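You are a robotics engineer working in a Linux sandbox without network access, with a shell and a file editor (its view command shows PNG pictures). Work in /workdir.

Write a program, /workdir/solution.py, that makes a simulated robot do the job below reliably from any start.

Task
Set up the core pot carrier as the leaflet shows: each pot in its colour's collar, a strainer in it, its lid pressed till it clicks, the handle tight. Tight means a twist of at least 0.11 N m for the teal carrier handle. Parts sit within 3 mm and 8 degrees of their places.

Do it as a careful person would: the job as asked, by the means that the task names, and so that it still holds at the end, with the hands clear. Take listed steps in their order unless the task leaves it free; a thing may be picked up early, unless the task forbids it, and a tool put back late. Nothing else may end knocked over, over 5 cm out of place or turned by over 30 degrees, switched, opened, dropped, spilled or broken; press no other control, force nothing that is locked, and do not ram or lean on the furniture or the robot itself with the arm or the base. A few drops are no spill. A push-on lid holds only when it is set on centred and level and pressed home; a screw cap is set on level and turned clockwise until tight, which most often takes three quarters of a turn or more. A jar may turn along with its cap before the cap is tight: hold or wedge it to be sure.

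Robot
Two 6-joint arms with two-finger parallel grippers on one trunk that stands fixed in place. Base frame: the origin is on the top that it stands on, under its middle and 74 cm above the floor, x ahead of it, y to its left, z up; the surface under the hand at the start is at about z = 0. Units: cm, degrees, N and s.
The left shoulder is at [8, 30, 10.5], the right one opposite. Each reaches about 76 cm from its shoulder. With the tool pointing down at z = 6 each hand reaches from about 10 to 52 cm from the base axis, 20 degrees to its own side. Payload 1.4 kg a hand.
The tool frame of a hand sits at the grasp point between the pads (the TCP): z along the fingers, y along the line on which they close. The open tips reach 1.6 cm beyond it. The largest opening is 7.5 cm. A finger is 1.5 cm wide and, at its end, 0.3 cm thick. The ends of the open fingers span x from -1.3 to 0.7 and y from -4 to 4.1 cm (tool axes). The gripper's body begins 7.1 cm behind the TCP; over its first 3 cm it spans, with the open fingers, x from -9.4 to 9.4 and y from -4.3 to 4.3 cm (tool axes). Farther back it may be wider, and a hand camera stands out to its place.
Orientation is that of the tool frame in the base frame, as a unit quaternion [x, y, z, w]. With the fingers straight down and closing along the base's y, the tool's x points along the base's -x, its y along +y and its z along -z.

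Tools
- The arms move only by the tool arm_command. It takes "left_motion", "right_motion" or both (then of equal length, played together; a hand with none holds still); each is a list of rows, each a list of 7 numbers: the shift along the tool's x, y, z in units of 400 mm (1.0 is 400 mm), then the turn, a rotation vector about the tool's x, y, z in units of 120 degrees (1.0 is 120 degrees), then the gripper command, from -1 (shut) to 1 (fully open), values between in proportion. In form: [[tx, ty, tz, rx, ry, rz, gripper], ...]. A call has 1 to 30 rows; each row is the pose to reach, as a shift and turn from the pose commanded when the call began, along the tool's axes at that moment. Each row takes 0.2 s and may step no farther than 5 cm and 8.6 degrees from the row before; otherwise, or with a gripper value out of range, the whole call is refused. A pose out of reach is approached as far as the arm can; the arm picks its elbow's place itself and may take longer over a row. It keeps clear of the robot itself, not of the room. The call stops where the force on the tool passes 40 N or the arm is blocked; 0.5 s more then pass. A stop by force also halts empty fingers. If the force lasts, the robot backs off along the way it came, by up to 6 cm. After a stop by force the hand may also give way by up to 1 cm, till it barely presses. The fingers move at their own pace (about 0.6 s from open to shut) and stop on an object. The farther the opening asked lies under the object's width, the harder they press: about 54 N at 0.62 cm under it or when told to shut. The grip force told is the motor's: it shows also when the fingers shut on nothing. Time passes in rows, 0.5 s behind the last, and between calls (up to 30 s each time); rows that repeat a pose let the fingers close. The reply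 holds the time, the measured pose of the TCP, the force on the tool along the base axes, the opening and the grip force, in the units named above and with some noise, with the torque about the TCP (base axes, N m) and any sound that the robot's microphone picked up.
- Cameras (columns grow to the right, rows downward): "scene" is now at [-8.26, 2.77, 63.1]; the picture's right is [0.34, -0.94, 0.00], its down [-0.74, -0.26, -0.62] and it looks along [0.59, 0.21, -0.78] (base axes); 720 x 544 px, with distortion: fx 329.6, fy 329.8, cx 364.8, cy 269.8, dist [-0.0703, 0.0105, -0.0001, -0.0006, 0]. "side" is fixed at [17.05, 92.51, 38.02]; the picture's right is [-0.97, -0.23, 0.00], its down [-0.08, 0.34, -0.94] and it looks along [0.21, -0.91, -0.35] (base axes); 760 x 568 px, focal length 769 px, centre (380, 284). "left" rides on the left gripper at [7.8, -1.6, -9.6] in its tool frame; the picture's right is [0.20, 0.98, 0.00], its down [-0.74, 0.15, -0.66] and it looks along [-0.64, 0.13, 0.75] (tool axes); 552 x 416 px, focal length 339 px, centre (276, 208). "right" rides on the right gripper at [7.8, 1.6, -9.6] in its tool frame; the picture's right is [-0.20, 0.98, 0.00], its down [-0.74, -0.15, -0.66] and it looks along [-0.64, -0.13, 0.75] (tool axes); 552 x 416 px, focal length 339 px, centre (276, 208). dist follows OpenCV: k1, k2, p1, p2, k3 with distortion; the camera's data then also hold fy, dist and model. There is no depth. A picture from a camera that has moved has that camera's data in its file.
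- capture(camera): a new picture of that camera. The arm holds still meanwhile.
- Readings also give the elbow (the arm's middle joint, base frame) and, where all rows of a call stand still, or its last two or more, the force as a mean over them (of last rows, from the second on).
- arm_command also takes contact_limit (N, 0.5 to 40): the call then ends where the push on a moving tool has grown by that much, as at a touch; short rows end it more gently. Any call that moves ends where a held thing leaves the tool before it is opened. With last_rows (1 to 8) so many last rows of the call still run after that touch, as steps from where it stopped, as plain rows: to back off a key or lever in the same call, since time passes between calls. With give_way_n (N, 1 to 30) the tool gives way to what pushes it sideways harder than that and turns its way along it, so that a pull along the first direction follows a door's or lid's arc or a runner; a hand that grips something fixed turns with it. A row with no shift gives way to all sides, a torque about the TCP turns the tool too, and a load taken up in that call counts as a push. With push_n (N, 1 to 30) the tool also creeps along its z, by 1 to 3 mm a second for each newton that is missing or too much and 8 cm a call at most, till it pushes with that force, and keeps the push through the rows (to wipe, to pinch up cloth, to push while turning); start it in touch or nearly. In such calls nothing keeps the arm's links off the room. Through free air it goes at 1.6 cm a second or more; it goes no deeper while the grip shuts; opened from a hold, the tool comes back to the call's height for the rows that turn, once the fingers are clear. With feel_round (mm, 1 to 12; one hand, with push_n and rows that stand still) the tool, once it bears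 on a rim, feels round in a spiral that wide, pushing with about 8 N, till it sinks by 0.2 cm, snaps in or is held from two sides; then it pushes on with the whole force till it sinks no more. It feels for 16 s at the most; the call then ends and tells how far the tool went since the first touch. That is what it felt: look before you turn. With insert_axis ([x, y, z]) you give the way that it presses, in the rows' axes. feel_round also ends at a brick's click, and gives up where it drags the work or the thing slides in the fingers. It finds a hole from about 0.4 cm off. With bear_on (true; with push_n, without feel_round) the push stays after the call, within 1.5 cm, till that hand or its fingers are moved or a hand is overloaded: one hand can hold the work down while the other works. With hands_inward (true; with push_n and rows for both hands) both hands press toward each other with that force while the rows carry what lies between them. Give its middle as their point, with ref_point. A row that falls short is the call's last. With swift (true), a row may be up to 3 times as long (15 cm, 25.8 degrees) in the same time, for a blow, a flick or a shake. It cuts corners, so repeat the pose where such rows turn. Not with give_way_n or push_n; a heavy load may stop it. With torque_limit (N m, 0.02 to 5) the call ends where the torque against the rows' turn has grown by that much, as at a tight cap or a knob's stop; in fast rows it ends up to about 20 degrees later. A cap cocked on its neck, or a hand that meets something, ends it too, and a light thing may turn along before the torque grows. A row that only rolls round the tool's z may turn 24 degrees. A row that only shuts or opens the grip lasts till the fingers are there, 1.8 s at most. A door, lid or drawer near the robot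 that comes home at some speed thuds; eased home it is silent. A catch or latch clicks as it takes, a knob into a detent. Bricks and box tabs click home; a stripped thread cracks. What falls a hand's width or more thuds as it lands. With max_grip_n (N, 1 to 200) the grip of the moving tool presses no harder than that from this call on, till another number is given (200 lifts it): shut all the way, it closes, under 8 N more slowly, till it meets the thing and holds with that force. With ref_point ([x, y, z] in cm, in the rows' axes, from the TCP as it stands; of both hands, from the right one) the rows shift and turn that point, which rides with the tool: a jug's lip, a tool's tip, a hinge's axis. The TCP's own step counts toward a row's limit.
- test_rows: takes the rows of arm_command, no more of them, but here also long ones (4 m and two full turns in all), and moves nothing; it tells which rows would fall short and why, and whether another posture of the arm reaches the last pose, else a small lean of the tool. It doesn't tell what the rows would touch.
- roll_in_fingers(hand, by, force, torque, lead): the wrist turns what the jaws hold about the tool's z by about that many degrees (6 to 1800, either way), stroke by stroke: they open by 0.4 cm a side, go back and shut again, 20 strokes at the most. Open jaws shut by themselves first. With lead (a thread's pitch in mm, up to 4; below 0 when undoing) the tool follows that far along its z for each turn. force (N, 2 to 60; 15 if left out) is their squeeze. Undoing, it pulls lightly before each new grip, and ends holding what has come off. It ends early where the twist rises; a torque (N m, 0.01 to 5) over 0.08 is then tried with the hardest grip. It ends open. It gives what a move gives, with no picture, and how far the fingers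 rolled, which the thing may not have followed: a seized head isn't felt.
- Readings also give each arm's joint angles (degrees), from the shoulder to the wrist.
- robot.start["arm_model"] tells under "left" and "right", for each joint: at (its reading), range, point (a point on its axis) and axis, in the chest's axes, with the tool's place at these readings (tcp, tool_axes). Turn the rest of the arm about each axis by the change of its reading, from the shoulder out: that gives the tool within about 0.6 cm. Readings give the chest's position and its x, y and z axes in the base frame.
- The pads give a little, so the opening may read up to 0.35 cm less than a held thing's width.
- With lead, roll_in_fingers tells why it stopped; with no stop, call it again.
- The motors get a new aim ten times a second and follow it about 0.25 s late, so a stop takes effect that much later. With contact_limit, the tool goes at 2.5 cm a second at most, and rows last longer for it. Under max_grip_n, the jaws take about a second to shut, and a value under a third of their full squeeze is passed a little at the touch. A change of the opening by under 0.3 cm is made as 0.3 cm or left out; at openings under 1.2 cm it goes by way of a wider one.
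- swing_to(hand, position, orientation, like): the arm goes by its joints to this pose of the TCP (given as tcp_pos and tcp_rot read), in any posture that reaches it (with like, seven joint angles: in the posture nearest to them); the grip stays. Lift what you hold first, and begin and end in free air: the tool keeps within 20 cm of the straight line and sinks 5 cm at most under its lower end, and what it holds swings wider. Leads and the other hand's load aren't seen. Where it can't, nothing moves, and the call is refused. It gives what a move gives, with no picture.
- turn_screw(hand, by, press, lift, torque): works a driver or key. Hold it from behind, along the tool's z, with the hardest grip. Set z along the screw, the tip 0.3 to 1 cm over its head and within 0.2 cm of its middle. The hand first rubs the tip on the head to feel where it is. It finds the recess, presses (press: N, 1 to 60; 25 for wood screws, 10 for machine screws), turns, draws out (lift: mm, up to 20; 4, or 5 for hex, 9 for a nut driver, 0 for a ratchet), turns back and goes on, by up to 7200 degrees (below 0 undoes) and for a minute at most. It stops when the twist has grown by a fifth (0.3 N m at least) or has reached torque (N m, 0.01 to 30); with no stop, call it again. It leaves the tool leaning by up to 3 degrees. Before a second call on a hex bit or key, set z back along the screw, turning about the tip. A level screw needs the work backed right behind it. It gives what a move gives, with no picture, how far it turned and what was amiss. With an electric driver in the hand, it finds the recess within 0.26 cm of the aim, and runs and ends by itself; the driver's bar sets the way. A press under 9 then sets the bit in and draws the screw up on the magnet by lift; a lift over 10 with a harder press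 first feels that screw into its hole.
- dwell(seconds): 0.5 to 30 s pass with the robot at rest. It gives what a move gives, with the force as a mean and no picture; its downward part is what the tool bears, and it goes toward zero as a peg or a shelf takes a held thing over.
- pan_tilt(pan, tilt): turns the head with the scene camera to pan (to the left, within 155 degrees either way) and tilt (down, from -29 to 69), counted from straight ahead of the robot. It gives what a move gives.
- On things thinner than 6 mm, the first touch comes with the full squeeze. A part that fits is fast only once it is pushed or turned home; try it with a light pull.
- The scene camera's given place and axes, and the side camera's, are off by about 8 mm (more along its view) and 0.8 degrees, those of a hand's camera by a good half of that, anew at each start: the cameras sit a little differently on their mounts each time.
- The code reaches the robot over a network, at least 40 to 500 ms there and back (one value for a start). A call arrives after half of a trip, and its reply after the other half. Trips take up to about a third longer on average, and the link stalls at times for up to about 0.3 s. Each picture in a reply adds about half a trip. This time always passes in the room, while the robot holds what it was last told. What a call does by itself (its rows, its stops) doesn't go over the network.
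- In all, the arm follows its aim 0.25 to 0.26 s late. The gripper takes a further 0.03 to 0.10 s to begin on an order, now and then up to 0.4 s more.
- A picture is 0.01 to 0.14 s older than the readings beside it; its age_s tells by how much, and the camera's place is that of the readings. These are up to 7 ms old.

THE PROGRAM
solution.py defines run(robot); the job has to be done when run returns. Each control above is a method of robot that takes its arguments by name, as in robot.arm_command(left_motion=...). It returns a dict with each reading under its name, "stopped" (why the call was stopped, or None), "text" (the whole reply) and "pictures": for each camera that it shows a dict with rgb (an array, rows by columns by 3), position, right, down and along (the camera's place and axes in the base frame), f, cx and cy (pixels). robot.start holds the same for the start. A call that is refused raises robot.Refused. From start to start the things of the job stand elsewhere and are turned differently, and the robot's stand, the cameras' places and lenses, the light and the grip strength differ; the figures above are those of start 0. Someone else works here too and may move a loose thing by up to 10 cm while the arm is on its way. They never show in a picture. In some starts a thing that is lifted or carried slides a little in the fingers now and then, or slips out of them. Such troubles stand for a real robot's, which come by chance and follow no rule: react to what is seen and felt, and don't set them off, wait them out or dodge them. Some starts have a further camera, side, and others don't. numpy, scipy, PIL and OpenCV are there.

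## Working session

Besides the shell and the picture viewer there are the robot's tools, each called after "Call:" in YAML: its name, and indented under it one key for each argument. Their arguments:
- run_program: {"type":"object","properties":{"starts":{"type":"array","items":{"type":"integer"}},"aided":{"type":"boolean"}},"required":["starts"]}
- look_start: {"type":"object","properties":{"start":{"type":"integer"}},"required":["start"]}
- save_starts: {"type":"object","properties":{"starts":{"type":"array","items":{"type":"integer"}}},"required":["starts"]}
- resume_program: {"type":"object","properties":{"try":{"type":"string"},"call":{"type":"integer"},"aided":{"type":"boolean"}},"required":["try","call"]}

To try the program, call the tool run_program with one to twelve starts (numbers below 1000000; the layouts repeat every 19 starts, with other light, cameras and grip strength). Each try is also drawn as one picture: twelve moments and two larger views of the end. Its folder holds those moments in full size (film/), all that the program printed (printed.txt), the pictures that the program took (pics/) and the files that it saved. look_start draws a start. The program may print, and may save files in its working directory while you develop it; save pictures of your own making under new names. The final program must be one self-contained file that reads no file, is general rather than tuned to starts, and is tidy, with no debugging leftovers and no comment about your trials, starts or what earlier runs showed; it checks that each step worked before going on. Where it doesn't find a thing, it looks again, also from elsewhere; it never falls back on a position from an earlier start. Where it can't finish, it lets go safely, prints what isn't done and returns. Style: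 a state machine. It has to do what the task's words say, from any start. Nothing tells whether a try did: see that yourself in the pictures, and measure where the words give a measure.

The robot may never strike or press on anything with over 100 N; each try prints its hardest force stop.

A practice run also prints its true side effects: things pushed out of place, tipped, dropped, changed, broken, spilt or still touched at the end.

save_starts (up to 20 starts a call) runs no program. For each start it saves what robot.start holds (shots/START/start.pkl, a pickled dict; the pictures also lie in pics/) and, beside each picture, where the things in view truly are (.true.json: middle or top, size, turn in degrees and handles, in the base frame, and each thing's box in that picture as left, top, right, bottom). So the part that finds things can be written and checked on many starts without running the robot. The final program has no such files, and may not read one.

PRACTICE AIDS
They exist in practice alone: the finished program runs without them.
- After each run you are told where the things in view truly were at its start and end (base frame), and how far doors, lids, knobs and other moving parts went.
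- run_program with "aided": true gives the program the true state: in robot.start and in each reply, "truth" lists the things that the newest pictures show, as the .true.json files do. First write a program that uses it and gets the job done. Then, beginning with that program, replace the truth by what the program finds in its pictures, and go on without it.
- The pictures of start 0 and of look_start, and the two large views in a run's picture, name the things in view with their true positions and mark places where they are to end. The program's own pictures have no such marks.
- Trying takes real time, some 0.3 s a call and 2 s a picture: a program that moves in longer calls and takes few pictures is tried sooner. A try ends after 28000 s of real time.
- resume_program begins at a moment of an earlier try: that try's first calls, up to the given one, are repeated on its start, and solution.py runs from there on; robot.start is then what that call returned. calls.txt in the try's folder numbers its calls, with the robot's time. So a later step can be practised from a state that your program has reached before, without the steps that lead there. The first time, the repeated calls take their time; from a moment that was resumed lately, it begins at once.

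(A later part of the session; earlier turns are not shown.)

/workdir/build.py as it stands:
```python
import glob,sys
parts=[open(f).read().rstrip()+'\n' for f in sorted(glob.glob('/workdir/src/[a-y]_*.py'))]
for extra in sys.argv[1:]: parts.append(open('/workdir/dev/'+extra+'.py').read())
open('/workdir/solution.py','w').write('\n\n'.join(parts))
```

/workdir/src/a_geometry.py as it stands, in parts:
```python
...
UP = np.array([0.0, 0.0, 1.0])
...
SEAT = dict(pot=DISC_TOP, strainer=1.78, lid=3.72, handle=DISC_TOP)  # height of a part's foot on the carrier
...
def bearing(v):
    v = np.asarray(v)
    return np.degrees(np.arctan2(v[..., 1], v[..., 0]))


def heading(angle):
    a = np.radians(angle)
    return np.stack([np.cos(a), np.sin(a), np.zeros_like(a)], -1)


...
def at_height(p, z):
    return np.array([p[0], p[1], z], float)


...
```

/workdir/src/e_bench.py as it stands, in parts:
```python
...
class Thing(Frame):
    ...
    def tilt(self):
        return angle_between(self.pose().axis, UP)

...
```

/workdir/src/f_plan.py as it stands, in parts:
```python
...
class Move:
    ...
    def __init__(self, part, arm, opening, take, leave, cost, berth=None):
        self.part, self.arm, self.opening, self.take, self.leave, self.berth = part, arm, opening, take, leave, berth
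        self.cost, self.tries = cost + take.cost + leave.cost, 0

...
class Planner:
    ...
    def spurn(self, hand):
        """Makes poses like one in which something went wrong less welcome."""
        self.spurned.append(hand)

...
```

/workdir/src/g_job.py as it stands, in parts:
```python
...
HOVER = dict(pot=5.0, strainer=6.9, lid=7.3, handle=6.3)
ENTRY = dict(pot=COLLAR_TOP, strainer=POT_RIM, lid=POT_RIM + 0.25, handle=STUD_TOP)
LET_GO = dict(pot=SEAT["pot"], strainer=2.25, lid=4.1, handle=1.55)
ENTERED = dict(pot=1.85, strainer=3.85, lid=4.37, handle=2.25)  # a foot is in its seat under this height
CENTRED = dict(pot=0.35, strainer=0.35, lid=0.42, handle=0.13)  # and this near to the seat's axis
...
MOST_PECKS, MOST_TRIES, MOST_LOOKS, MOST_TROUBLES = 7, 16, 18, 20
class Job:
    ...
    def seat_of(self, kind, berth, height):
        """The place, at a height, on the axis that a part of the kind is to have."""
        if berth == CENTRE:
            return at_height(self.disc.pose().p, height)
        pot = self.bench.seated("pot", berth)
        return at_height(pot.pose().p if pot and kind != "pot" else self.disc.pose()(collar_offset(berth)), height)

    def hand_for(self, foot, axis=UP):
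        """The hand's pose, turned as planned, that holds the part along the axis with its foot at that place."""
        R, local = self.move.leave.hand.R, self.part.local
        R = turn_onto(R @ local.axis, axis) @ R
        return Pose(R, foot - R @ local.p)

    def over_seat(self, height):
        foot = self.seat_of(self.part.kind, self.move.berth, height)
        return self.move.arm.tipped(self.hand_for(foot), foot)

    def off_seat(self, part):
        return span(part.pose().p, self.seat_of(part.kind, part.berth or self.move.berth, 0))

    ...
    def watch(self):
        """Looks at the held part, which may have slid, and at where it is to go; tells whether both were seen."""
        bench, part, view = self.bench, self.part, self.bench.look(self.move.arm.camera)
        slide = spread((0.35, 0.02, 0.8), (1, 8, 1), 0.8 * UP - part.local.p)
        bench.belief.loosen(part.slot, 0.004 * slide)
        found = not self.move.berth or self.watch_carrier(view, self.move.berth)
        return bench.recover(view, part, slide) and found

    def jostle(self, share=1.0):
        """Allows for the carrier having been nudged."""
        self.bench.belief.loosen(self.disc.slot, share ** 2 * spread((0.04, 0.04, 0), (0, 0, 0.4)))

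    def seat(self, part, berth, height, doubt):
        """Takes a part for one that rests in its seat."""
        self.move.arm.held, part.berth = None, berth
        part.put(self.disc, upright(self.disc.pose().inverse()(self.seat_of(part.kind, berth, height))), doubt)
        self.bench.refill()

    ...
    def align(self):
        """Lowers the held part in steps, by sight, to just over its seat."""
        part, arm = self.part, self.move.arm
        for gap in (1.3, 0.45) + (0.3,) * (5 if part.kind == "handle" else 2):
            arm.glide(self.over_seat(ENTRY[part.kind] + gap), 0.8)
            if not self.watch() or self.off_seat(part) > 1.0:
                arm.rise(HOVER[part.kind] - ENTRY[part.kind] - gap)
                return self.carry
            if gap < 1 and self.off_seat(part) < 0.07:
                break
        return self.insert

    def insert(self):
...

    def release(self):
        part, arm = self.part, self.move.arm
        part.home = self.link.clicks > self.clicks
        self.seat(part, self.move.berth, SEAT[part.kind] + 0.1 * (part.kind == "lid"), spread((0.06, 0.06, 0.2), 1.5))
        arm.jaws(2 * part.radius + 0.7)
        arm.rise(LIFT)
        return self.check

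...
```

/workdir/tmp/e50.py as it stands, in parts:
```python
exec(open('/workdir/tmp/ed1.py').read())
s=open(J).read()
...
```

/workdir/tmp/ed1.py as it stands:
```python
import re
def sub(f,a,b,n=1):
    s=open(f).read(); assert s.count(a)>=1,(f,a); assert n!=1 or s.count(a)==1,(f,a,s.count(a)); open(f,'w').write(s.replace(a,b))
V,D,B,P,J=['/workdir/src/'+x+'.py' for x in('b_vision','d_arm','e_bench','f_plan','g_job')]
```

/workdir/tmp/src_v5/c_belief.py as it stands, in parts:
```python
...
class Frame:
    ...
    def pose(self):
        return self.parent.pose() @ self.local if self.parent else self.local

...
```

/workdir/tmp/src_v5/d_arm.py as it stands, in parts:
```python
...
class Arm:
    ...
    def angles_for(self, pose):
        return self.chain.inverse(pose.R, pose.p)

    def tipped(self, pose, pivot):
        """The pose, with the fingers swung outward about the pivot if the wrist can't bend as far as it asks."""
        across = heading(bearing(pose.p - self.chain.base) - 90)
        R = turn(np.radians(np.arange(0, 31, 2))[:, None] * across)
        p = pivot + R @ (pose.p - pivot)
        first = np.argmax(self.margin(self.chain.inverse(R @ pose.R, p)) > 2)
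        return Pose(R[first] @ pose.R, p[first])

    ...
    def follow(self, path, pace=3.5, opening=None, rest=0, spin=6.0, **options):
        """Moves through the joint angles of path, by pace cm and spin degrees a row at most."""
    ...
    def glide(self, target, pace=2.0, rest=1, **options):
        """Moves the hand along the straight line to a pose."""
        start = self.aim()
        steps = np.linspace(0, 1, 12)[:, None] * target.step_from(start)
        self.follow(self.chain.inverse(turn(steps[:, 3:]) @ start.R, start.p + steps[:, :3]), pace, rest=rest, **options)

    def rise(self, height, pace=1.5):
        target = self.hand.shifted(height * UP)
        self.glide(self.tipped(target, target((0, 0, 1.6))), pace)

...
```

```bash
cd /workdir && cat src/e_bench.py && cat dev/z_debug.py
```

```text
# ---------------------------------------------------------------------------------------------- the bench

FIXED = spread(1e-3, 1e-3)
ANYWHERE = spread((3, 3, 0.01), 0.02)
MAP_STEP = 0.4
CLOSE = 36.0  # from this near a camera makes out a part's posture


class Thing(Frame):
    """The disc or a part. Its parent is the arm that holds it, the disc once it is seated, or nothing."""

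    def __init__(self, belief, kind, colour=None):
        super().__init__(belief, None, upright(np.zeros(3)), FIXED)
        self.belief, self.kind, self.colour = belief, kind, colour
        self.drums = [] if kind == "disc" else part_drums(kind, colour)
        self.known = self.fast = False
        self.home = False  # it has clicked, or has been turned tight
        self.vague = kind == "handle"  # its posture has yet to be seen from close by
        self.berth, self.tries, self.stuck, self.unseen = None, 0, 0, 0

    def __str__(self):
        return " ".join(word for word in (self.colour or self.berth, self.kind) if word)

    def put(self, parent, local, doubt):
        self.parent, self.local, self.known = parent, local, True
        self.belief.loosen(self.slot, doubt, 0.0)

    @property
    def loose(self):
        return self.known and self.parent is None

    @property
    def tilt(self):
        return angle_between(self.pose().axis, UP)

    @property
    def radius(self):
        return max(drum.radius for drum in self.drums)

    @property
    def height(self):
        return max(drum.high for drum in self.drums)

    def middle(self):
        return self.pose()((0, 0, self.height / 2))

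    def cocked(self):
        """The poses in which a lid hangs aslant on its pot's rim."""
        tips = [turn(np.radians(23) * heading(yaw + 90)) @ self.pose().R for yaw in np.arange(0.0, 360, 30)]
        return [Pose(R, at_height(self.pose().p + 0.9 * R[:, 2], 5.2) - R[:, 2] * self.height / 2) for R in tips]

    def resting(self, place, yaw, tilt):
        """Its pose when tipped by tilt toward yaw, with its middle over the place and its lowest edge on it."""
        R = about(2, yaw) @ about(1, tilt)
        lowest = min(z * R[2, 2] - drum.radius * abs(R[2, 0]) for drum in self.drums for z in (drum.low, drum.high))
        return Pose(R, place - at_height(R[:, 2] * self.height / 2, lowest))


class Bench:
    """What is known of the table and of the things on it, and the ways to learn more from pictures."""

    def __init__(self, robot):
        self.belief = Belief()
        self.link = Link(robot, self.belief)
        self.arms = self.link.arms
        self.head = Frame(self.belief, None, camera_pose(robot.start["pictures"]["scene"]), FIXED)
        self.scene = Camera(self.belief, "scene", self.head, upright(np.zeros(3)), spread(0.7, 0.7))
        self.disc = Thing(self.belief, "disc")
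        self.parts = [Thing(self.belief, kind, colour if kind == "pot" else None) for kind in SHAPES for colour in COLOURS]
        self.parts.append(Thing(self.belief, "handle"))
        self.posts = [Drum(None, 5.3, 0, 11, middle=arm.model.base) for arm in self.arms] + [Drum(None, 6.5, 0, 80, middle=(-6, 0))]
        self.leaflet = self.cloth = None
        self.rim = np.zeros((0, 2), np.float32)
        self.grid = level_grid((25, 0), 90, MAP_STEP)
        self.bare, self.usable = np.zeros((2,) + self.grid.shape[:2], bool)
        self.places = np.zeros((0, 3))
        self.refill()

    def seated(self, kind, colour):
        return next((part for part in self.parts if part.kind == kind and part.berth == colour), None)

    def filled(self):
        return {colour: [kind for kind in SHAPES if self.seated(kind, colour)] for colour in COLOURS}

    def refill(self):
        self.disc.drums = carrier_drums(self.filled())

    def view(self, picture, camera, fingers=False):
        if camera is self.scene:
            self.head.local = camera_pose(picture)
        else:
            camera.parent.note_pose(camera_pose(picture) @ camera.parent.mount.inverse())
        view = View(picture, camera)
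        if fingers:
            self.find_fingers(view, camera.parent)
        for arm in self.arms:
            for hull in arm.hulls(arm is camera.parent):
                view.blind(hull)
        return view

    def look(self, camera, fingers=False):
        return self.view(self.link.call("capture", camera=camera.name)["pictures"][camera.name], camera, fingers)

    def find_fingers(self, view, arm):
        """Learns from the fingertips how the camera sits on the hand."""
        noise = spread(0.03, 0.4)
        doubt = self.belief.doubt(arm, view.camera) + noise
        reaches = (20, 12, 7, 4, 3, 2) if np.trace(doubt[:3, :3]) > 0.05 else (5, 3, 2)
        fit = fit_outline(view, [Tips(arm.opening)], arm.pose(), doubt, reaches=reaches)
        if fit.support > 0.7:
            self.belief.absorb(arm, view.camera, fit, noise)
            view.pose = view.camera.pose()
            arm.fingers_seen += 1

    def noise(self, view, thing):
        """What one outline may be off by, however sharp it looks."""
        sight = thing.middle() - view.pose.p
        pixel = np.linalg.norm(sight) / view.focal[0]
        tilt = 0.1 if thing is self.disc else 60 * pixel / max(thing.height, 2 * thing.radius)
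        noise = spread(0.25 * pixel, tilt, thing.middle() - thing.pose().p)
        depth = 1.2 if view.camera is self.scene or thing.parent in self.arms else 0.4
        noise[:3, :3] += np.outer(sight, sight) * (depth * pixel / thing.radius) ** 2
        return noise

    def screens(self, view, thing):
        """The drums of other things that may stand between the camera and the thing."""
        sight, found = unit(thing.middle() - view.pose.p), []
        for other in self.parts + [self.disc]:
            if other.known and other is not thing:
                aside = np.linalg.norm(np.cross(other.middle() - view.pose.p, sight))
                if aside < thing.radius + other.radius + (thing.height + other.height) / 2:
                    found += [(drum, other.pose()) for drum in other.drums if not drum.through]
        return found

    def measure(self, view, thing, start=None):
        """Fits the thing's outline; the fit's surprise tells how far that is from what was believed."""
        doubt = self.belief.doubt(thing, view.camera) + self.noise(view, thing)
        pixels = np.sqrt(np.trace(doubt[:3, :3])) * view.focal[0] / np.linalg.norm(thing.middle() - view.pose.p)
        reaches = [reach for reach in (14, 9, 6) if reach < 2 * pixels + 3 and not (start and reach > 6)] + [4, 3, 2]
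        fit = fit_outline(view, thing.drums, thing.pose(), doubt, self.screens(view, thing), reaches, start)
        step = fit.pose.step_from(thing.pose())
        fit.surprise = step @ np.linalg.solve(doubt, step)
        return fit

    def confirm(self, view, thing, start=None, least=0.5):
        """Measures the thing and takes the result in, if it is sound. Gives the fit's support then, else 0."""
        fit = self.measure(view, thing, start)
        if fit.support < least or fit.hits < 14 or fit.surprise > 30:
            return 0.0
        self.belief.absorb(thing, view.camera, fit, self.noise(view, thing))
        view.pose, thing.unseen = view.camera.pose(), 0
        return fit.support

    def recover(self, view, thing, extra, least=0.5, guesses=()):
        """Confirms a thing that may have shifted: extra is the doubt to add if it fits clearly better elsewhere."""
        plain, local, P = self.measure(view, thing), thing.local, self.belief.P.copy()
        if plain.support < 0.85:
            self.belief.loosen(thing.slot, extra)
            doubt = self.belief.doubt(thing, view.camera)
            slopes = pose_slopes(view, thing.middle()[None], thing.pose().p)[0]
            inverse = np.linalg.inv(slopes @ doubt @ slopes.T)
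            offsets = level_grid((0, 0), 60, 10).reshape(-1, 3)[:, :2]
            rarity = np.sum(offsets @ inverse * offsets, 1)
            offsets = offsets[np.argsort(rarity)[:min(21, np.sum(rarity < 8))]]
            starts = [thing.pose().moved(step) for step in offsets @ inverse @ slopes @ doubt] + list(guesses)
            fits = [self.measure(view, thing, start) for start in starts]
            best = max(fits, key=lambda fit: fit.merit - fit.surprise / 2)
            support = best.merit > plain.merit + 0.15 * plain.count + 2 and self.confirm(view, thing, best.pose, least)
            if support:
                return support
            thing.local, self.belief.P = local, P
        return self.confirm(view, thing, least=least - 0.1)

    def in_view(self, view, thing):
        """The share of the thing that the picture shows, were it where it is believed to be."""
        pose = thing.pose()
        points = np.vstack([pose(arc(drum.radius, z, step=45) + drum.middle) for drum in thing.drums
                            for z in (drum.high, (drum.low + drum.high) / 2)])
        shown = (view.sample(view.clear, view.project(points)) > 0.99) & ((points - view.pose.p) @ view.pose.axis > 3)
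        if shown.any():
            for drum, place in self.screens(view, thing):
                shown &= ~drum.hides(place.inverse()(points), place.inverse()(view.pose.p))
        return shown.mean()

    def ground(self, view, place, radius):
        """The height of what a part at the place rests on."""
        if self.disc.known and span(place, self.disc.pose().p) < DISC_RADIUS:
            return DISC_TOP
        tray, table = (template_score(view, at_height(place, 0)[None], arc(radius + 0.8, 0.2), stuff)[0][0]
                       for stuff in ("tray", "table"))
        return TRAY_TOP if tray > table else 0.0

    def find_disc(self, view):
        disc = self.disc
        if disc.known and np.trace(self.belief.doubt(disc, view.camera)[:3, :3]) < 0.5 and self.confirm(view, disc):
            return True
        around, extent = (disc.pose().p, 14) if disc.known else ((35, 0), 40)
        rough, score, collars = search_disc(view, self.filled(), around, extent)
        if score < 1.5 or len(collars) < 3:
            return False
        before = disc.known, disc.local, self.belief.P.copy()
        for moved in (False, True)[not disc.known:]:
            if moved:
                disc.put(None, rough, spread((3, 3, 0.01), (0.01, 0.01, 15)))
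            doubt = self.belief.doubt(disc, view.camera) + self.noise(view, disc)
            if self.confirm(view, disc, pose_from_collars(view, collars, disc.pose(), doubt, rough)):
                return True
        disc.known, disc.local, self.belief.P = before
        return False

    def open_places(self, but=None):
        """The places on the table where nothing else is known to be."""
        places = self.places
        for other in self.parts + [self.disc]:
            if other.loose and other is not but:
                places = places[span(places, other.middle()) > other.radius + 0.8]
        return places

    def settle(self, view, part, place):
        """Tries whether the part stands at the place."""
        part.put(None, upright(at_height(place, self.ground(view, place, part.radius))), ANYWHERE)
        part.known = bool(self.in_view(view, part) > 0.5 and self.confirm(view, part, part.pose(), 0.6))
        return part.known

    def find_again(self, view, part):
        """Looks for a loose part where it is believed to be. It is forgotten if it is clearly gone."""
        shown = self.in_view(view, part)
        if shown < 0.4:
            return False
        if part.vague:
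            return shown > 0.6 and self.rummage(view, part, part.middle(), 5)
        if np.trace(self.belief.doubt(part, view.camera)[:3, :3]) < 0.3 and self.confirm(view, part, least=0.6):
            return True
        was = part.pose().p
        stands = part.tilt < 4 and was[2] < 1
        if stands and part.kind in SHAPES:
            places = self.open_places(part)
            for place in search_standing(view, part.kind, part.drums[0].stuff, places[span(places, was) < 3])[:1]:
                if self.confirm(view, part, upright(at_height(place, was[2]))) or (shown > 0.7 and self.settle(view, part, place)):
                    return True
        elif self.recover(view, part, spread((1, 1, 0.01), 0.02) if stands else spread((1, 1, 0.1), 3), 0.6):
            return True
        part.known &= bool(shown < 0.8)
        return False

    def blobs(self, view, part):
        """Middle pixels and long directions of the patches on the table that may be the part, the largest first."""
        stuff = part.drums[0].stuff
        mask = cv2.morphologyEx(np.uint8(view.like(stuff) * view.clear > 0.5), cv2.MORPH_CLOSE, np.ones((3, 3), np.uint8))
        for other in self.parts + [self.disc]:
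            for drum in other.drums if other.known and other is not part else ():
                if drum.stuff == stuff or (drum.stuff, stuff) == ("disc", "strainer"):
                    rims = np.vstack([arc(drum.radius + 0.15, z, step=20) for z in (drum.low, drum.high)]) + drum.middle
                    if np.min((other.pose()(rims) - view.pose.p) @ view.pose.axis) > 2:
                        cv2.fillConvexPoly(mask, cv2.convexHull(np.int32(view.project(other.pose()(rims)))), 0)
        side_area = sum(2 * drum.radius * (drum.high - drum.low) for drum in part.drums)
        for pixels in patches(cv2.morphologyEx(mask, cv2.MORPH_OPEN, np.ones((3, 3), np.uint8)), 25)[:12]:
            places = view.on_level(pixels, part.radius + TRAY_TOP / 2)[:, :2]
            middle = at_height(places.mean(0), 0)
            area = len(pixels) * (np.linalg.norm(middle - view.pose.p) / view.focal[0]) ** 2
            if 0.35 < area / side_area < 3.5 and span(self.places, middle).min(initial=9) < part.height / 2:
                yield pixels.mean(0), bearing(np.linalg.eigh(np.cov(places.T))[1][:, 1])

    def postures(self, view, part, pixel, along, askew):
        """The poses, with their doubts, in which a part may rest behind the pixel: plainly, or else askew on something."""
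        place = view.on_level(pixel, part.radius + TRAY_TOP)
        floor = self.ground(view, place, part.radius + 0.5)
        if askew:
            floors = [floor] + [POT_RIM] * bool(span(place, self.disc.pose().p) < DISC_RADIUS + 2)
            ways = [(z, yaw, tilt) for z in floors for tilt in range(0, 181, 36) for yaw in range(0, 360, 45 if tilt % 180 else 360)]
        else:
            ways = [(floor, 0, 0), (floor, 0, 180)] + [(floor, along + yaw, 90) for yaw in range(0, 360, 30 if part.kind in SHAPES else 180)]
        for z, yaw, tilt in ways:
            pose = part.resting(z * UP, yaw, tilt)
            middle = pose(UP * part.height / 2)
            doubt = spread((1.2, 1.2, 1.0 if askew else 0.3), 15 if askew else (4, 4, 15), middle - pose.p)
            yield pose.shifted(view.on_level(pixel, middle[2]) - middle), doubt if askew or tilt == 90 or z > 1 else ANYWHERE

    def rummage(self, view, part, around=None, within=np.inf):
        """Looks for a part in whatever posture it may rest; it stays vague if it is seen from afar only."""
        before, options = (part.known, part.local, self.belief.P.copy()), []
        blobs = [blob for blob in self.blobs(view, part) if around is None or span(view.on_level(blob[0], around[2]), around) < within]
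        for askew in (False, True):
            for pixel, along in blobs:
                if not askew or np.linalg.norm(view.on_level(pixel, 2.0) - view.pose.p) < CLOSE:
                    for pose, doubt in self.postures(view, part, pixel, along, askew):
                        part.put(None, pose, doubt)
                        fit = self.measure(view, part)
                        options.append((fit.merit - fit.surprise - 0.12 * fit.count * askew, pose, doubt, fit))
            options.sort(key=lambda option: -option[0])
            if options and options[0][3].support > 0.75:
                break
        for _, pose, doubt, fit in options[:1]:
            part.put(None, pose, doubt)
            close = np.linalg.norm(part.middle() - view.pose.p) < CLOSE and self.in_view(view, part) > 0.6
            if self.confirm(view, part, fit.pose, 0.55 if close else 0.35):
                part.vague = not close
                return True
        part.known, part.local, self.belief.P = before
        part.known &= around is None
        return False

    def discover(self, view):
        """Looks all over the picture for the parts whose places aren't known."""
        missing = sorted((part for part in self.parts if not part.known), key=lambda part: part.vague)
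        for kind, stuff in dict.fromkeys((part.kind, part.drums[0].stuff) for part in missing if part.kind in SHAPES):
            wanted = [part for part in missing if part.drums[0].stuff == stuff]
            for place in search_standing(view, kind, stuff, self.open_places()):
                if wanted and self.settle(view, wanted[0], place):
                    wanted.pop(0)
        for part in missing:
            if part.vague and not part.known:
                self.rummage(view, part)

    def sweep(self, view):
        """Updates all loose things from the picture; gives the parts that it showed where they were expected."""
        if not self.disc.known or self.in_view(view, self.disc) > 0.5:
            self.find_disc(view)
        loose = sorted((part for part in self.parts if part.loose), key=lambda part: np.linalg.norm(part.middle() - view.pose.p))
        found = [part for part in loose if self.find_again(view, part)]
        for part in loose:
            part.vague |= part.kind == "handle" and not part.known
        if self.disc.known:
            self.discover(view)
        return found

    def chart(self, view):
        """Notes the table, its bare places and the large obstacles from a picture of the scene camera."""
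        rim = np.vstack([self.rim, table_outline(view)])
        if len(rim) > 2:
            self.rim = cv2.convexHull(rim)[:, 0]
        self.leaflet = search_leaflet(view) or self.leaflet
        self.bare |= view.sample(view.like("table") * view.clear, view.project(self.grid)) > 0.8
        usable = self.over_table(self.grid) > 0
        usable &= np.min([span(self.grid, arm.chain.base) for arm in self.arms], 0) < 70
        if self.leaflet:
            behind = self.leaflet.inverse()(self.grid)
            usable &= (behind[..., 0] < -0.5) | (abs(behind[..., 1]) > LEAFLET_WIDTH / 2 + 1 + 0.5 * behind[..., 0])
        self.usable, self.places = usable, self.grid[usable]
        for pixels in patches(view.like("cloth") * view.clear > 0.5, 900)[:3]:
            middle = view.on_level(pixels.mean(0), 4.0)
            radius = np.sqrt(len(pixels) / np.pi) * np.linalg.norm(middle - view.pose.p) / view.focal[0]
            if self.over_table(middle) > -4 and (self.cloth is None or radius > self.cloth[1]):
                self.cloth = middle, radius

    def over_table(self, points):
        """How far inside the table's edge the points are."""
        if len(self.rim) < 3:
            return np.zeros(np.shape(points)[:-1])
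        edges = unit(np.roll(self.rim, -1, 0) - self.rim)
        inward = np.stack([-edges[:, 1], edges[:, 0]], 1)
        return (points[..., :2] @ inward.T - np.sum(self.rim * inward, 1)).min(-1)

    def clearance(self, arm, angles, opening, ignore=()):
        """For each set of joint angles, the least gap between the arm, with what it holds, and all else."""
        points, radii = arm.balls(angles, opening)
        shoulder, elbow = (joint[:, None] for joint in arm.chain.joints(angles)[:2])
        along = np.clip(np.sum((points - shoulder) * (elbow - shoulder), -1) / arm.chain.links[0] ** 2, 0, 1)
        own = np.linalg.norm(points - shoulder - along[..., None] * (elbow - shoulder), axis=-1) - 4.0 - radii
        gap = np.minimum(own[:, :-3].min(1), 2 * (points[..., 2] - radii).min(1))
        if arm.held and arm.held not in ignore:
            R, p = arm.chain.forward(angles)
            ring = arm.held.local(np.vstack([arc(arm.held.radius, z, step=45) for z in (0, arm.held.height)]))
            points = np.concatenate([points, ring @ np.swapaxes(R, 1, 2) + p[:, None]], 1)
            radii = np.r_[radii, np.zeros(len(ring))]
            gap = np.minimum(gap, points[:, -len(ring):, 2].min(1) - 1.2)
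        gaps = [post.distance(points) for post in self.posts]
        if self.disc.known:
            gaps.append(Drum(None, DISC_RADIUS, 0, 1.8, middle=self.disc.pose().p).distance(points))
        for part in self.parts:
            if part.known and part not in ignore and part is not arm.held:
                local = part.pose().inverse()(points)
                gaps += [drum.distance(local) for drum in part.drums]
        if self.leaflet:
            beyond = abs(self.leaflet.inverse()(points) - (8, 0, LEAFLET_HEIGHT / 2 - 5))
            beyond -= (8, LEAFLET_WIDTH / 2 + 0.5, LEAFLET_HEIGHT / 2 + 5)
            gaps.append(np.linalg.norm(np.maximum(beyond, 0), axis=-1) + np.minimum(beyond.max(-1), 0) - 0.7)
        balls = [self.cloth] if self.cloth else []
        for other in self.arms:
            if other is not arm:
                balls += [(Pose(*other.chain.forward(other.park))((-2, 0, -7)), 13)]
                balls += [(joint, 9) for joint in other.chain.joints(other.park)]
        gaps += [np.linalg.norm(points - middle, axis=-1) - radius for middle, radius in balls]
        return np.minimum(gap, (np.min(gaps, 0) - radii).min(1))
# ---- debug layer
import pickle as _pk, time as _tm, traceback as _tb, re as _re
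np.set_printoptions(precision=2,suppress=True,linewidth=200)
_OUT=open(globals().get('NOTES','notes.txt'),'w'); _LOG=[]; _S=dict(t=0,pic=0,truth=None,n=0)
def say(*a): print(*a,file=_OUT,flush=True)
def _strip(r):
    r=dict(r); r['pictures']={k:{a:b for a,b in p.items() if a!='rgb'} for k,p in r.get('pictures',{}).items()}; return r
_call=Link.call
def _c(self,control,**kw):
    if not _LOG: _LOG.append(('start',{},self.robot.start))
    try: r=_call(self,control,**kw)
    except Exception as e:
        say('   REFUSED',control,repr(e)[:200]); _LOG.append((control,kw,repr(e))); raise
    _S['n']+=1; _LOG.append((control,kw,_strip(r))); _S['t']=r.get('time_s',_S['t'])
    if control=='capture': _S['pic']+=1; _S['truth']=r.get('truth'); say('  #%d pic %d %s'%(_S['n'],_S['pic'],kw['camera']))
    elif control=='test_rows':
        if 'short' in r['text']: say('  #%d test'%_S['n'],r['text'][:160])
    else:
        side='left' if 'left_motion' in kw or kw.get('hand')=='left' else 'right'; a=self.arms[side=='right']
        extra=[l for l in r['text'].split('\n') if not _re.match(r'\s*(time_s|left_|right_|chest|head|truth|left joints|right joints)',l)]
        say('  #%d t%.1f %s %s n%d'%(_S['n'],_S['t'],control[:3],side[0],len(kw.get(side+'_motion',[]))),a.hand.p,'F',a.force,'Tz',r[side+'_torque'][2],'w',a.opening,'g',r[side+'_grip_force'],r['stopped'] or '',r.get('heard') or '',' '.join(extra)[:260])
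    return r
Link.call=_c
_conf=Bench.confirm; _meas=Bench.measure
def _m(self,view,thing,start=None):
    f=_meas(self,view,thing,start); _S['fit']=f; _S['step']=f.pose.step_from(thing.pose()); return f
Bench.measure=_m
def _cf(self,view,thing,start=None,least=0.5):
    ok=_conf(self,view,thing,start,least); f=_S['fit']; st=_S['step']
    job=_S.get('job'); mv=job and job.move
    if (view.camera is not self.scene) and (thing is self.disc or (mv and thing is mv.part) or thing.parent is not None or not ok or f.surprise>15):
        say('      %s %s sup %.2f/%d chi %.0f'%('ok ' if ok else 'BAD',thing,f.support,f.count,f.surprise),'step',st[:3],np.degrees(st[3:]).round(1),'at',thing.pose().p,'tilt %.1f'%angle_between(thing.pose().axis,UP),*(('loc',thing.local.p) if thing.parent else ()),*(('miss',(thing.pose().p-job.seat_of(thing.kind,mv.berth,0))[:2]) if mv and mv.berth and thing is mv.arm.held else ()))
    return ok
Bench.confirm=_cf
def _wrap(name):
    fn=getattr(Job,name)
    def w(self):
        _S['job']=self; mv=self.move
        say('%s t%.0f'%(name.upper(),_S['t']),*((mv.part,mv.arm.side,'->',mv.berth or mv.leave.part.p,'cost %.1f'%mv.cost,'take',mv.arm.chain.inverse(mv.take.hand.R,mv.take.hand.p).round(0),'lean %.0f'%angle_between(mv.take.hand.axis,-UP),'leave',mv.arm.chain.inverse(mv.leave.hand.R,mv.leave.hand.p).round(0)) if name=='approach' else (self.part,)))
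        t=_tm.process_time(); r=fn(self)
        if _tm.process_time()-t>3: say('   cpu %.1f'%(_tm.process_time()-t))
        if name=='calibrate':
            for a in self.arms: say('   ',a.side,a.errors[:6],a.errors[12:16],'base',a.errors[16:],np.sqrt(np.diag(a.belief.P)[a.slot[:6]]),'mount',a.camera.local.step_from(a.mount)[:3],a.fingers_seen)
            say('   known',[str(p) for p in self.bench.parts if not p.known])
        return r
    w.__name__=name; setattr(Job,name,w)
import inspect as _ins
_names=list(Job.__dict__)
for _n in _names[_names.index('survey'):]:
    if _ins.isfunction(Job.__dict__[_n]) and Job.__dict__[_n].__code__.co_argcount==1 and _n not in('watch',): _wrap(_n)
_run=run
def run(robot):
    try: _run(robot)
    except BaseException:
        say(_tb.format_exc()); print(_tb.format_exc()[-150:])
    finally:
        if 'NOTES' not in globals(): _pk.dump(_LOG,open('log.pkl','wb'))
        say('END t%.0f'%_S['t'])
# ---- checkpoints
import io as _io, zlib as _zl, base64 as _b64
def _dumps(job):
    G=globals()
    class P(_pk.Pickler):
        def persistent_id(s,o):
            if isinstance(o,type) and G.get(o.__name__) is o and o.__name__!='Rotation': return ('cls',o.__name__)
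            if o is job.link.robot: return ('robot',0)
            if o is job.bench.grid: return ('grid',0)
    f=_io.BytesIO(); P(f).dump(job); return _zl.compress(f.getvalue())
def _loads(b,robot):
    G=globals()
    class U(_pk.Unpickler):
        def persistent_load(s,i): return G[i[1]] if i[0]=='cls' else robot if i[0]=='robot' else level_grid((25,0),90,MAP_STEP)
    return U(_io.BytesIO(_zl.decompress(b))).load()
```

```bash
cd /workdir && cp -r src tmp/src_v6 && cat > tmp/e30.py <<'EOF'
exec(open('/workdir/tmp/ed1.py').read())
sub(J,'''LET_GO = dict(pot=SEAT["pot"], strainer=2.25, lid=4.1, handle=1.55)
''','''LET_GO = dict(pot=SEAT["pot"], strainer=2.25, lid=4.0, handle=1.55)
# A lid's way down: its height, its shift toward the side that is lowered first, and its tilt.
HOOK = ((5.0, 0.3, 10), (4.6, 0.3, 10), (4.55, -0.2, 10), (4.3, -0.2, 0), (4.2, 0, 0), (LET_GO["lid"], 0, 0))
''')
sub(J,'''    def over_seat(self, height):
        foot = self.seat_of(self.part.kind, self.move.berth, height)
        return self.move.arm.tipped(self.hand_for(foot), foot)
''','''    def over_seat(self, height, aside=0.0, axis=UP):
        foot = self.seat_of(self.part.kind, self.move.berth, height) + aside
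        return self.move.arm.tipped(self.hand_for(foot, axis), foot)
''')
sub(J,'''    def seat(self, part, berth, height, doubt):
''','''    def has_entered(self):
        """Looks whether the lowered part is in its seat; after several tries it needn't be so plainly."""
        part, slack = self.part, max(self.move.tries - 2, 0)
        self.jostle()
        self.watch()
        rim = part.pose().p[2] + part.radius * np.sin(np.radians(part.tilt))
        return self.off_seat(part) < CENTRED[part.kind] + 0.03 * slack and rim < ENTERED[part.kind] + 0.15 * slack

    def seat(self, part, berth, height, doubt):
''')
s=open(J).read()
a=s.index('        return self.insert\n'); b=s.index('    def release(self):')
s=s[:a]+'''        return self.hook if part.kind == "lid" else self.insert

    def insert(self):
        """Lowers the part into its seat. Where it bears on a rim instead, it is lifted a little and aimed anew."""
        part, move, aside = self.part, self.move, np.zeros(3)
        for peck in range(MOST_PECKS):
            move.arm.glide(self.over_seat(LET_GO[part.kind], aside + 0.035 * peck * heading(137.5 * peck)), 0.4)
            if self.has_entered():
                return self.engage if part.kind == "handle" else self.release
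            if self.off_seat(part) > 1.0:
                break
            aside += 0.7 * (self.seat_of(part.kind, move.berth, 0) - at_height(part.pose().p, 0))
            aside *= 0.4 / max(np.linalg.norm(aside), 0.4)
            move.arm.glide(self.over_seat(ENTRY[part.kind] + 0.3, aside), 0.6)
        return self.withdraw

    def hook(self):
        """Lowers a lid with one side first, since the strainer catches in a level one, and then levels it."""
        move, arm = self.move, self.move.arm
        side = heading(bearing(arm.hand.R[:, 0]) + 137.5 * move.hooks)
        hands = [self.over_seat(height, shift * side, UP + np.radians(tilt) * side) for height, shift, tilt in HOOK]
        arm.follow(np.array([arm.true] + [arm.angles_for(hand) for hand in hands]), 0.25, rest=1, spin=3.0)
        move.hooks += 1
        if self.has_entered():
            return self.release
        arm.rise(1.2, 0.4)
        return self.align if move.hooks % MOST_PECKS else self.withdraw

    def withdraw(self):
        """Takes the held part up again, for a try with the hand turned another way."""
        part, arm = self.part, self.move.arm
        self.planner.spurn(arm.hand)
        arm.rise(max(HOVER[part.kind] - part.pose().p[2], 1.0), 0.8)
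        return self.carry

'''+s[b:]
open(J,'w').write(s)
sub(P,'self.cost, self.tries = cost + take.cost + leave.cost, 0','self.cost, self.tries, self.hooks = cost + take.cost + leave.cost, 0, 0')
EOF
python tmp/e30.py && python build.py z_debug && python -c "import solution" ; cat dev/ins.py; cat dev/brief.sh; cat dev/drops.sh
```

```text
import sys,re
kind=sys.argv[1]
for run in sys.argv[2:]:
    L=open(f'/workdir/runs/{run}/notes.txt').read().split('\n'); last=None
    num=lambda s:[float(x) for x in re.findall(r'-?\d+\.?\d*',s)]
    for i,l in enumerate(L):
        if 'miss' in l: last=l
        if l.startswith('INSERT') and kind in l:
            j=i+1; out=[]
            g=lambda l:'z%.2f tilt%s m%s'%(num(l.split(' at ')[1])[2],l.split('tilt')[1].split()[0],l.split('miss')[1].strip().replace(' ',',').replace(',,',',').replace('[,','['))
            while not L[j][:1].isupper():
                if ' arm ' in L[j]: out.append('F%.0f'%num(L[j].split(' F ')[1])[2]+'(%s)'%L[j].split()[4])
                if 'miss' in L[j]: out.append(g(L[j]))
                j+=1
            nxt=L[j].split()[0][:3]
            if nxt=='REL' and kind!='handle':
                k=j
                while not(L[k].startswith('CHECK')): k+=1
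                k+=1; c=[]
                while not L[k][:1].isupper():
                    if kind+' sup' in L[k] and 'loc' in L[k]: c.append('%s z%.2f t%s'%(L[k].split()[0],num(L[k].split(' at ')[1])[2],L[k].split('tilt')[1].split()[0]))
                    k+=1
                nxt+=' '+' '.join(c[-1:])
            print(run[4:],l.split()[1],g(last),'->',' '.join(out),nxt)
#!/bin/bash
# states in brief
grep -E "^[A-Z]|REFUSED|cpu|snap|click|thud|crack|stop|Error" $1/notes.txt | awk '{ if ($1 ~ /^(GRASP|CARRY|ALIGN|INSERT|RELEASE|CHECK|SEIZE|SCREW|REGRIP|CALIBRATE|PRESS)$/) printf "%s ", tolower(substr($1,1,3)); else if ($1=="CHOOSE") printf ""; else if ($0 ~ /snap/) printf "SNAP%s ", $1; else if ($1=="APPROACH") {sub(/ take .*/,""); printf "\n%s | ", $0} else printf "%s | ", substr($0,1,'${2:-125}') }' | sed 's/\(scr reg sei \)\+/strokes /g; s/APPROACH //'; echo
#!/bin/bash
# one line per drop: what followed till the next release
grep -E "^[A-Z]" $1/notes.txt | awk '
{ s=$1 }
s=="DROP" {printf "\n%s | ", $0; on=1; next}
s=="TRUTH"||s=="SKIP" {printf "<%s> ", $0; next}
s=="END"||s=="Traceback" {printf "\n%s", $0; next}
!on {next}
s=="CHOOSE" {next}
s=="APPROACH" {sub(/ cost.* lean /," lean "); sub(/ leave.*/,""); sub(/APPROACH /,""); printf "(%s) ", $0; next}
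{printf "%s ", tolower(substr(s,1,3))}
s=="RELEASE"||s=="ENGAGE" {on=0}
' | sed 's/  */ /g' | cut -c1-${2:-700}; echo
```

Call:
run_program:
  starts: [2,9,15]
  aided: true

```text
start 2: the program ran to its end; ended at 913 s after 644 calls; force stops 0; side effects: none; picture: runs/023_start2/film.png
truly, at the start (base frame, cm): carrier disc middle [33.1, -7.2, 1.1], turned 42.0 degrees; red core pot middle [55.7, -23.5, 1.9], turned -45.0 degrees; white core strainer middle [60.5, -18.7, 2.2], turned -45.0 degrees; orange core pot middle [17.1, 18.4, 1.9], turned -45.0 degrees; white core strainer middle [21.8, 23.2, 2.2], turned -45.0 degrees; yellow core pot middle [26.7, 8.8, 1.9], turned -45.0 degrees; white core strainer middle [31.4, 13.5, 2.2], turned -45.0 degrees; green core pot middle [60.5, -28.3, 1.9], turned -45.0 degrees; white core strainer middle [65.3, -23.5, 2.2], turned -45.0 degrees; blue core pot middle [50.9, -18.7, 1.9], turned -45.0 degrees; white core strainer middle [55.6, -13.9, 2.2], turned -45.0 degrees; purple core pot middle [21.9, 13.6, 1.9], turned -45.0 degrees; white core strainer middle [26.6, 18.3, 2.2], turned -45.0 degrees; pale blue pot lid middle [51.0, -28.2, 1.3], turned -45.0 degrees; pale blue pot lid middle [12.3, 13.7, 1.3], turned -45.0 degrees; pale blue pot lid middle [22.0, 4.1, 1.3], turned -45.0 degrees
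truly, at the end (base frame, cm): carrier disc middle [32.9, -7.4, 1.1], turned 42.0 degrees; red core pot middle [29.1, -3.2, 2.8], turned -32.0 degrees; white core strainer middle [29.1, -3.2, 3.5], turned -104.0 degrees; orange core pot middle [34.6, -2.1, 2.8], turned -86.0 degrees; white core strainer middle [27.5, -8.4, 3.5], turned -116.0 degrees; yellow core pot middle [38.3, -6.3, 2.8], turned -54.0 degrees; white core strainer middle [38.3, -6.3, 3.5], turned -79.0 degrees; green core pot middle [36.7, -11.6, 2.8], turned -18.0 degrees; white core strainer middle [31.2, -12.8, 3.5], turned -16.0 degrees; blue core pot middle [31.2, -12.7, 2.8], turned -36.0 degrees; white core strainer middle [34.6, -2.0, 3.5], turned -26.0 degrees; purple core pot middle [27.4, -8.5, 2.8], turned -54.0 degrees; white core strainer middle [36.7, -11.6, 3.5], turned -82.0 degrees; pale blue pot lid middle [31.2, -12.7, 4.7], turned -54.0 degrees; pale blue pot lid middle [29.1, -3.2, 4.7], turned -46.0 degrees; pale blue pot lid middle [38.3, -6.3, 4.7], turned -93.0 degrees

start 9: the program ran to its end; ended at 941 s after 582 calls; force stops 0; side effects: none; picture: runs/023_start9/film.png
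truly, at the start (base frame, cm): carrier disc middle [27.7, -19.6, 1.1], turned 110.0 degrees; red core pot middle [33.3, -45.4, 1.9], turned -93.0 degrees; white core strainer middle [40.0, -45.8, 2.2], turned -93.0 degrees; orange core pot middle [32.8, 10.8, 1.9], turned -90.0 degrees; white core strainer middle [39.5, 10.8, 2.2], turned -90.0 degrees; yellow core pot middle [32.8, -2.8, 1.9], turned -90.0 degrees; white core strainer middle [39.5, -2.8, 2.2], turned -90.0 degrees; white core strainer middle [39.6, -52.6, 2.2], turned -93.0 degrees; blue core pot middle [33.7, -38.6, 1.9], turned -93.0 degrees; white core strainer middle [40.4, -39.0, 2.2], turned -93.0 degrees; purple core pot middle [32.8, 4.0, 1.9], turned -90.0 degrees; white core strainer middle [39.5, 4.0, 2.2], turned -90.0 degrees; pale blue pot lid middle [26.6, -45.0, 1.3], turned -93.0 degrees; pale blue pot lid middle [26.1, 10.8, 1.3], turned -90.0 degrees; pale blue pot lid middle [26.1, -2.8, 1.3], turned -90.0 degrees; pale blue pot lid middle [26.2, -51.8, 1.3], turned -93.0 degrees
truly, at the end (base frame, cm): carrier disc middle [27.7, -19.7, 1.1], turned 113.0 degrees; red core pot middle [22.6, -21.8, 2.8], turned -62.0 degrees; white core strainer middle [28.5, -14.1, 3.5], turned -3.0 degrees; orange core pot middle [23.2, -16.3, 2.8], turned -107.0 degrees; white core strainer middle [22.5, -21.8, 3.5], turned -136.0 degrees; yellow core pot middle [28.4, -14.2, 2.8], turned -96.0 degrees; white core strainer middle [23.2, -16.3, 3.5], turned -80.0 degrees; green core pot middle [32.9, -17.4, 2.8], turned -39.0 degrees; white core strainer middle [32.2, -23.1, 3.5], turned -31.0 degrees; blue core pot middle [32.2, -23.0, 2.8], turned -62.0 degrees; white core strainer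 middle [33.0, -17.4, 3.5], turned -9.0 degrees; purple core pot middle [27.2, -25.2, 2.8], turned -126.0 degrees; white core strainer middle [27.2, -25.2, 3.5], turned -138.0 degrees; pale blue pot lid middle [28.4, -14.2, 4.7], turned -59.0 degrees; pale blue pot lid middle [22.6, -21.8, 4.7], turned -137.0 degrees; pale blue pot lid middle [23.2, -16.3, 4.7], turned -97.0 degrees

start 15: the program ran to its end; ended at 857 s after 596 calls; force stops 0; side effects: none; picture: runs/023_start15/film.png
truly, at the start (base frame, cm): carrier disc middle [39.6, 14.9, 1.1], turned -54.0 degrees; red core pot middle [37.8, -11.0, 1.9], turned -90.0 degrees; white core strainer middle [44.5, -11.0, 2.2], turned -90.0 degrees; orange core pot middle [37.8, 45.8, 1.9], turned -90.0 degrees; white core strainer middle [44.5, 45.8, 2.2], turned -90.0 degrees; yellow core pot middle [37.8, 32.2, 1.9], turned -90.0 degrees; white core strainer middle [44.5, 32.2, 2.2], turned -90.0 degrees; green core pot middle [37.8, -17.8, 1.9], turned -90.0 degrees; white core strainer middle [44.5, -17.8, 2.2], turned -90.0 degrees; blue core pot middle [37.8, -4.2, 1.9], turned -90.0 degrees; white core strainer middle [44.5, -4.2, 2.2], turned -90.0 degrees; purple core pot middle [37.8, 39.0, 1.9], turned -90.0 degrees; white core strainer middle [44.5, 39.0, 2.2], turned -90.0 degrees; pale blue pot lid middle [31.1, -11.0, 1.3], turned -90.0 degrees; pale blue pot lid middle [31.1, 45.8, 1.3], turned -90.0 degrees; pale blue pot lid middle [31.1, 32.2, 1.3], turned -90.0 degrees
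truly, at the end (base frame, cm): carrier disc middle [39.6, 14.8, 1.1], turned -55.0 degrees; red core pot middle [44.2, 18.0, 2.8], turned -69.0 degrees; white core strainer middle [35.1, 11.5, 3.5], turned -47.0 degrees; orange core pot middle [44.7, 12.4, 2.8], turned -120.0 degrees; white core strainer middle [40.2, 9.2, 3.5], turned -138.0 degrees; yellow core pot middle [40.2, 9.2, 2.8], turned -120.0 degrees; white core strainer middle [44.8, 12.4, 3.5], turned -120.0 degrees; green core pot middle [35.1, 11.5, 2.8], turned -22.0 degrees; white core strainer middle [34.5, 17.1, 3.5], turned -12.0 degrees; blue core pot middle [34.5, 17.1, 2.8], turned -59.0 degrees; white core strainer middle [39.1, 20.3, 3.5], turned -51.0 degrees; purple core pot middle [39.1, 20.4, 2.8], turned -121.0 degrees; white core strainer middle [44.2, 18.0, 3.5], turned -119.0 degrees; pale blue pot lid middle [35.1, 11.5, 4.7], turned -81.0 degrees; pale blue pot lid middle [40.2, 9.2, 4.7], turned -111.0 degrees; pale blue pot lid middle [44.7, 12.4, 4.7], turned -120.0 degrees
```

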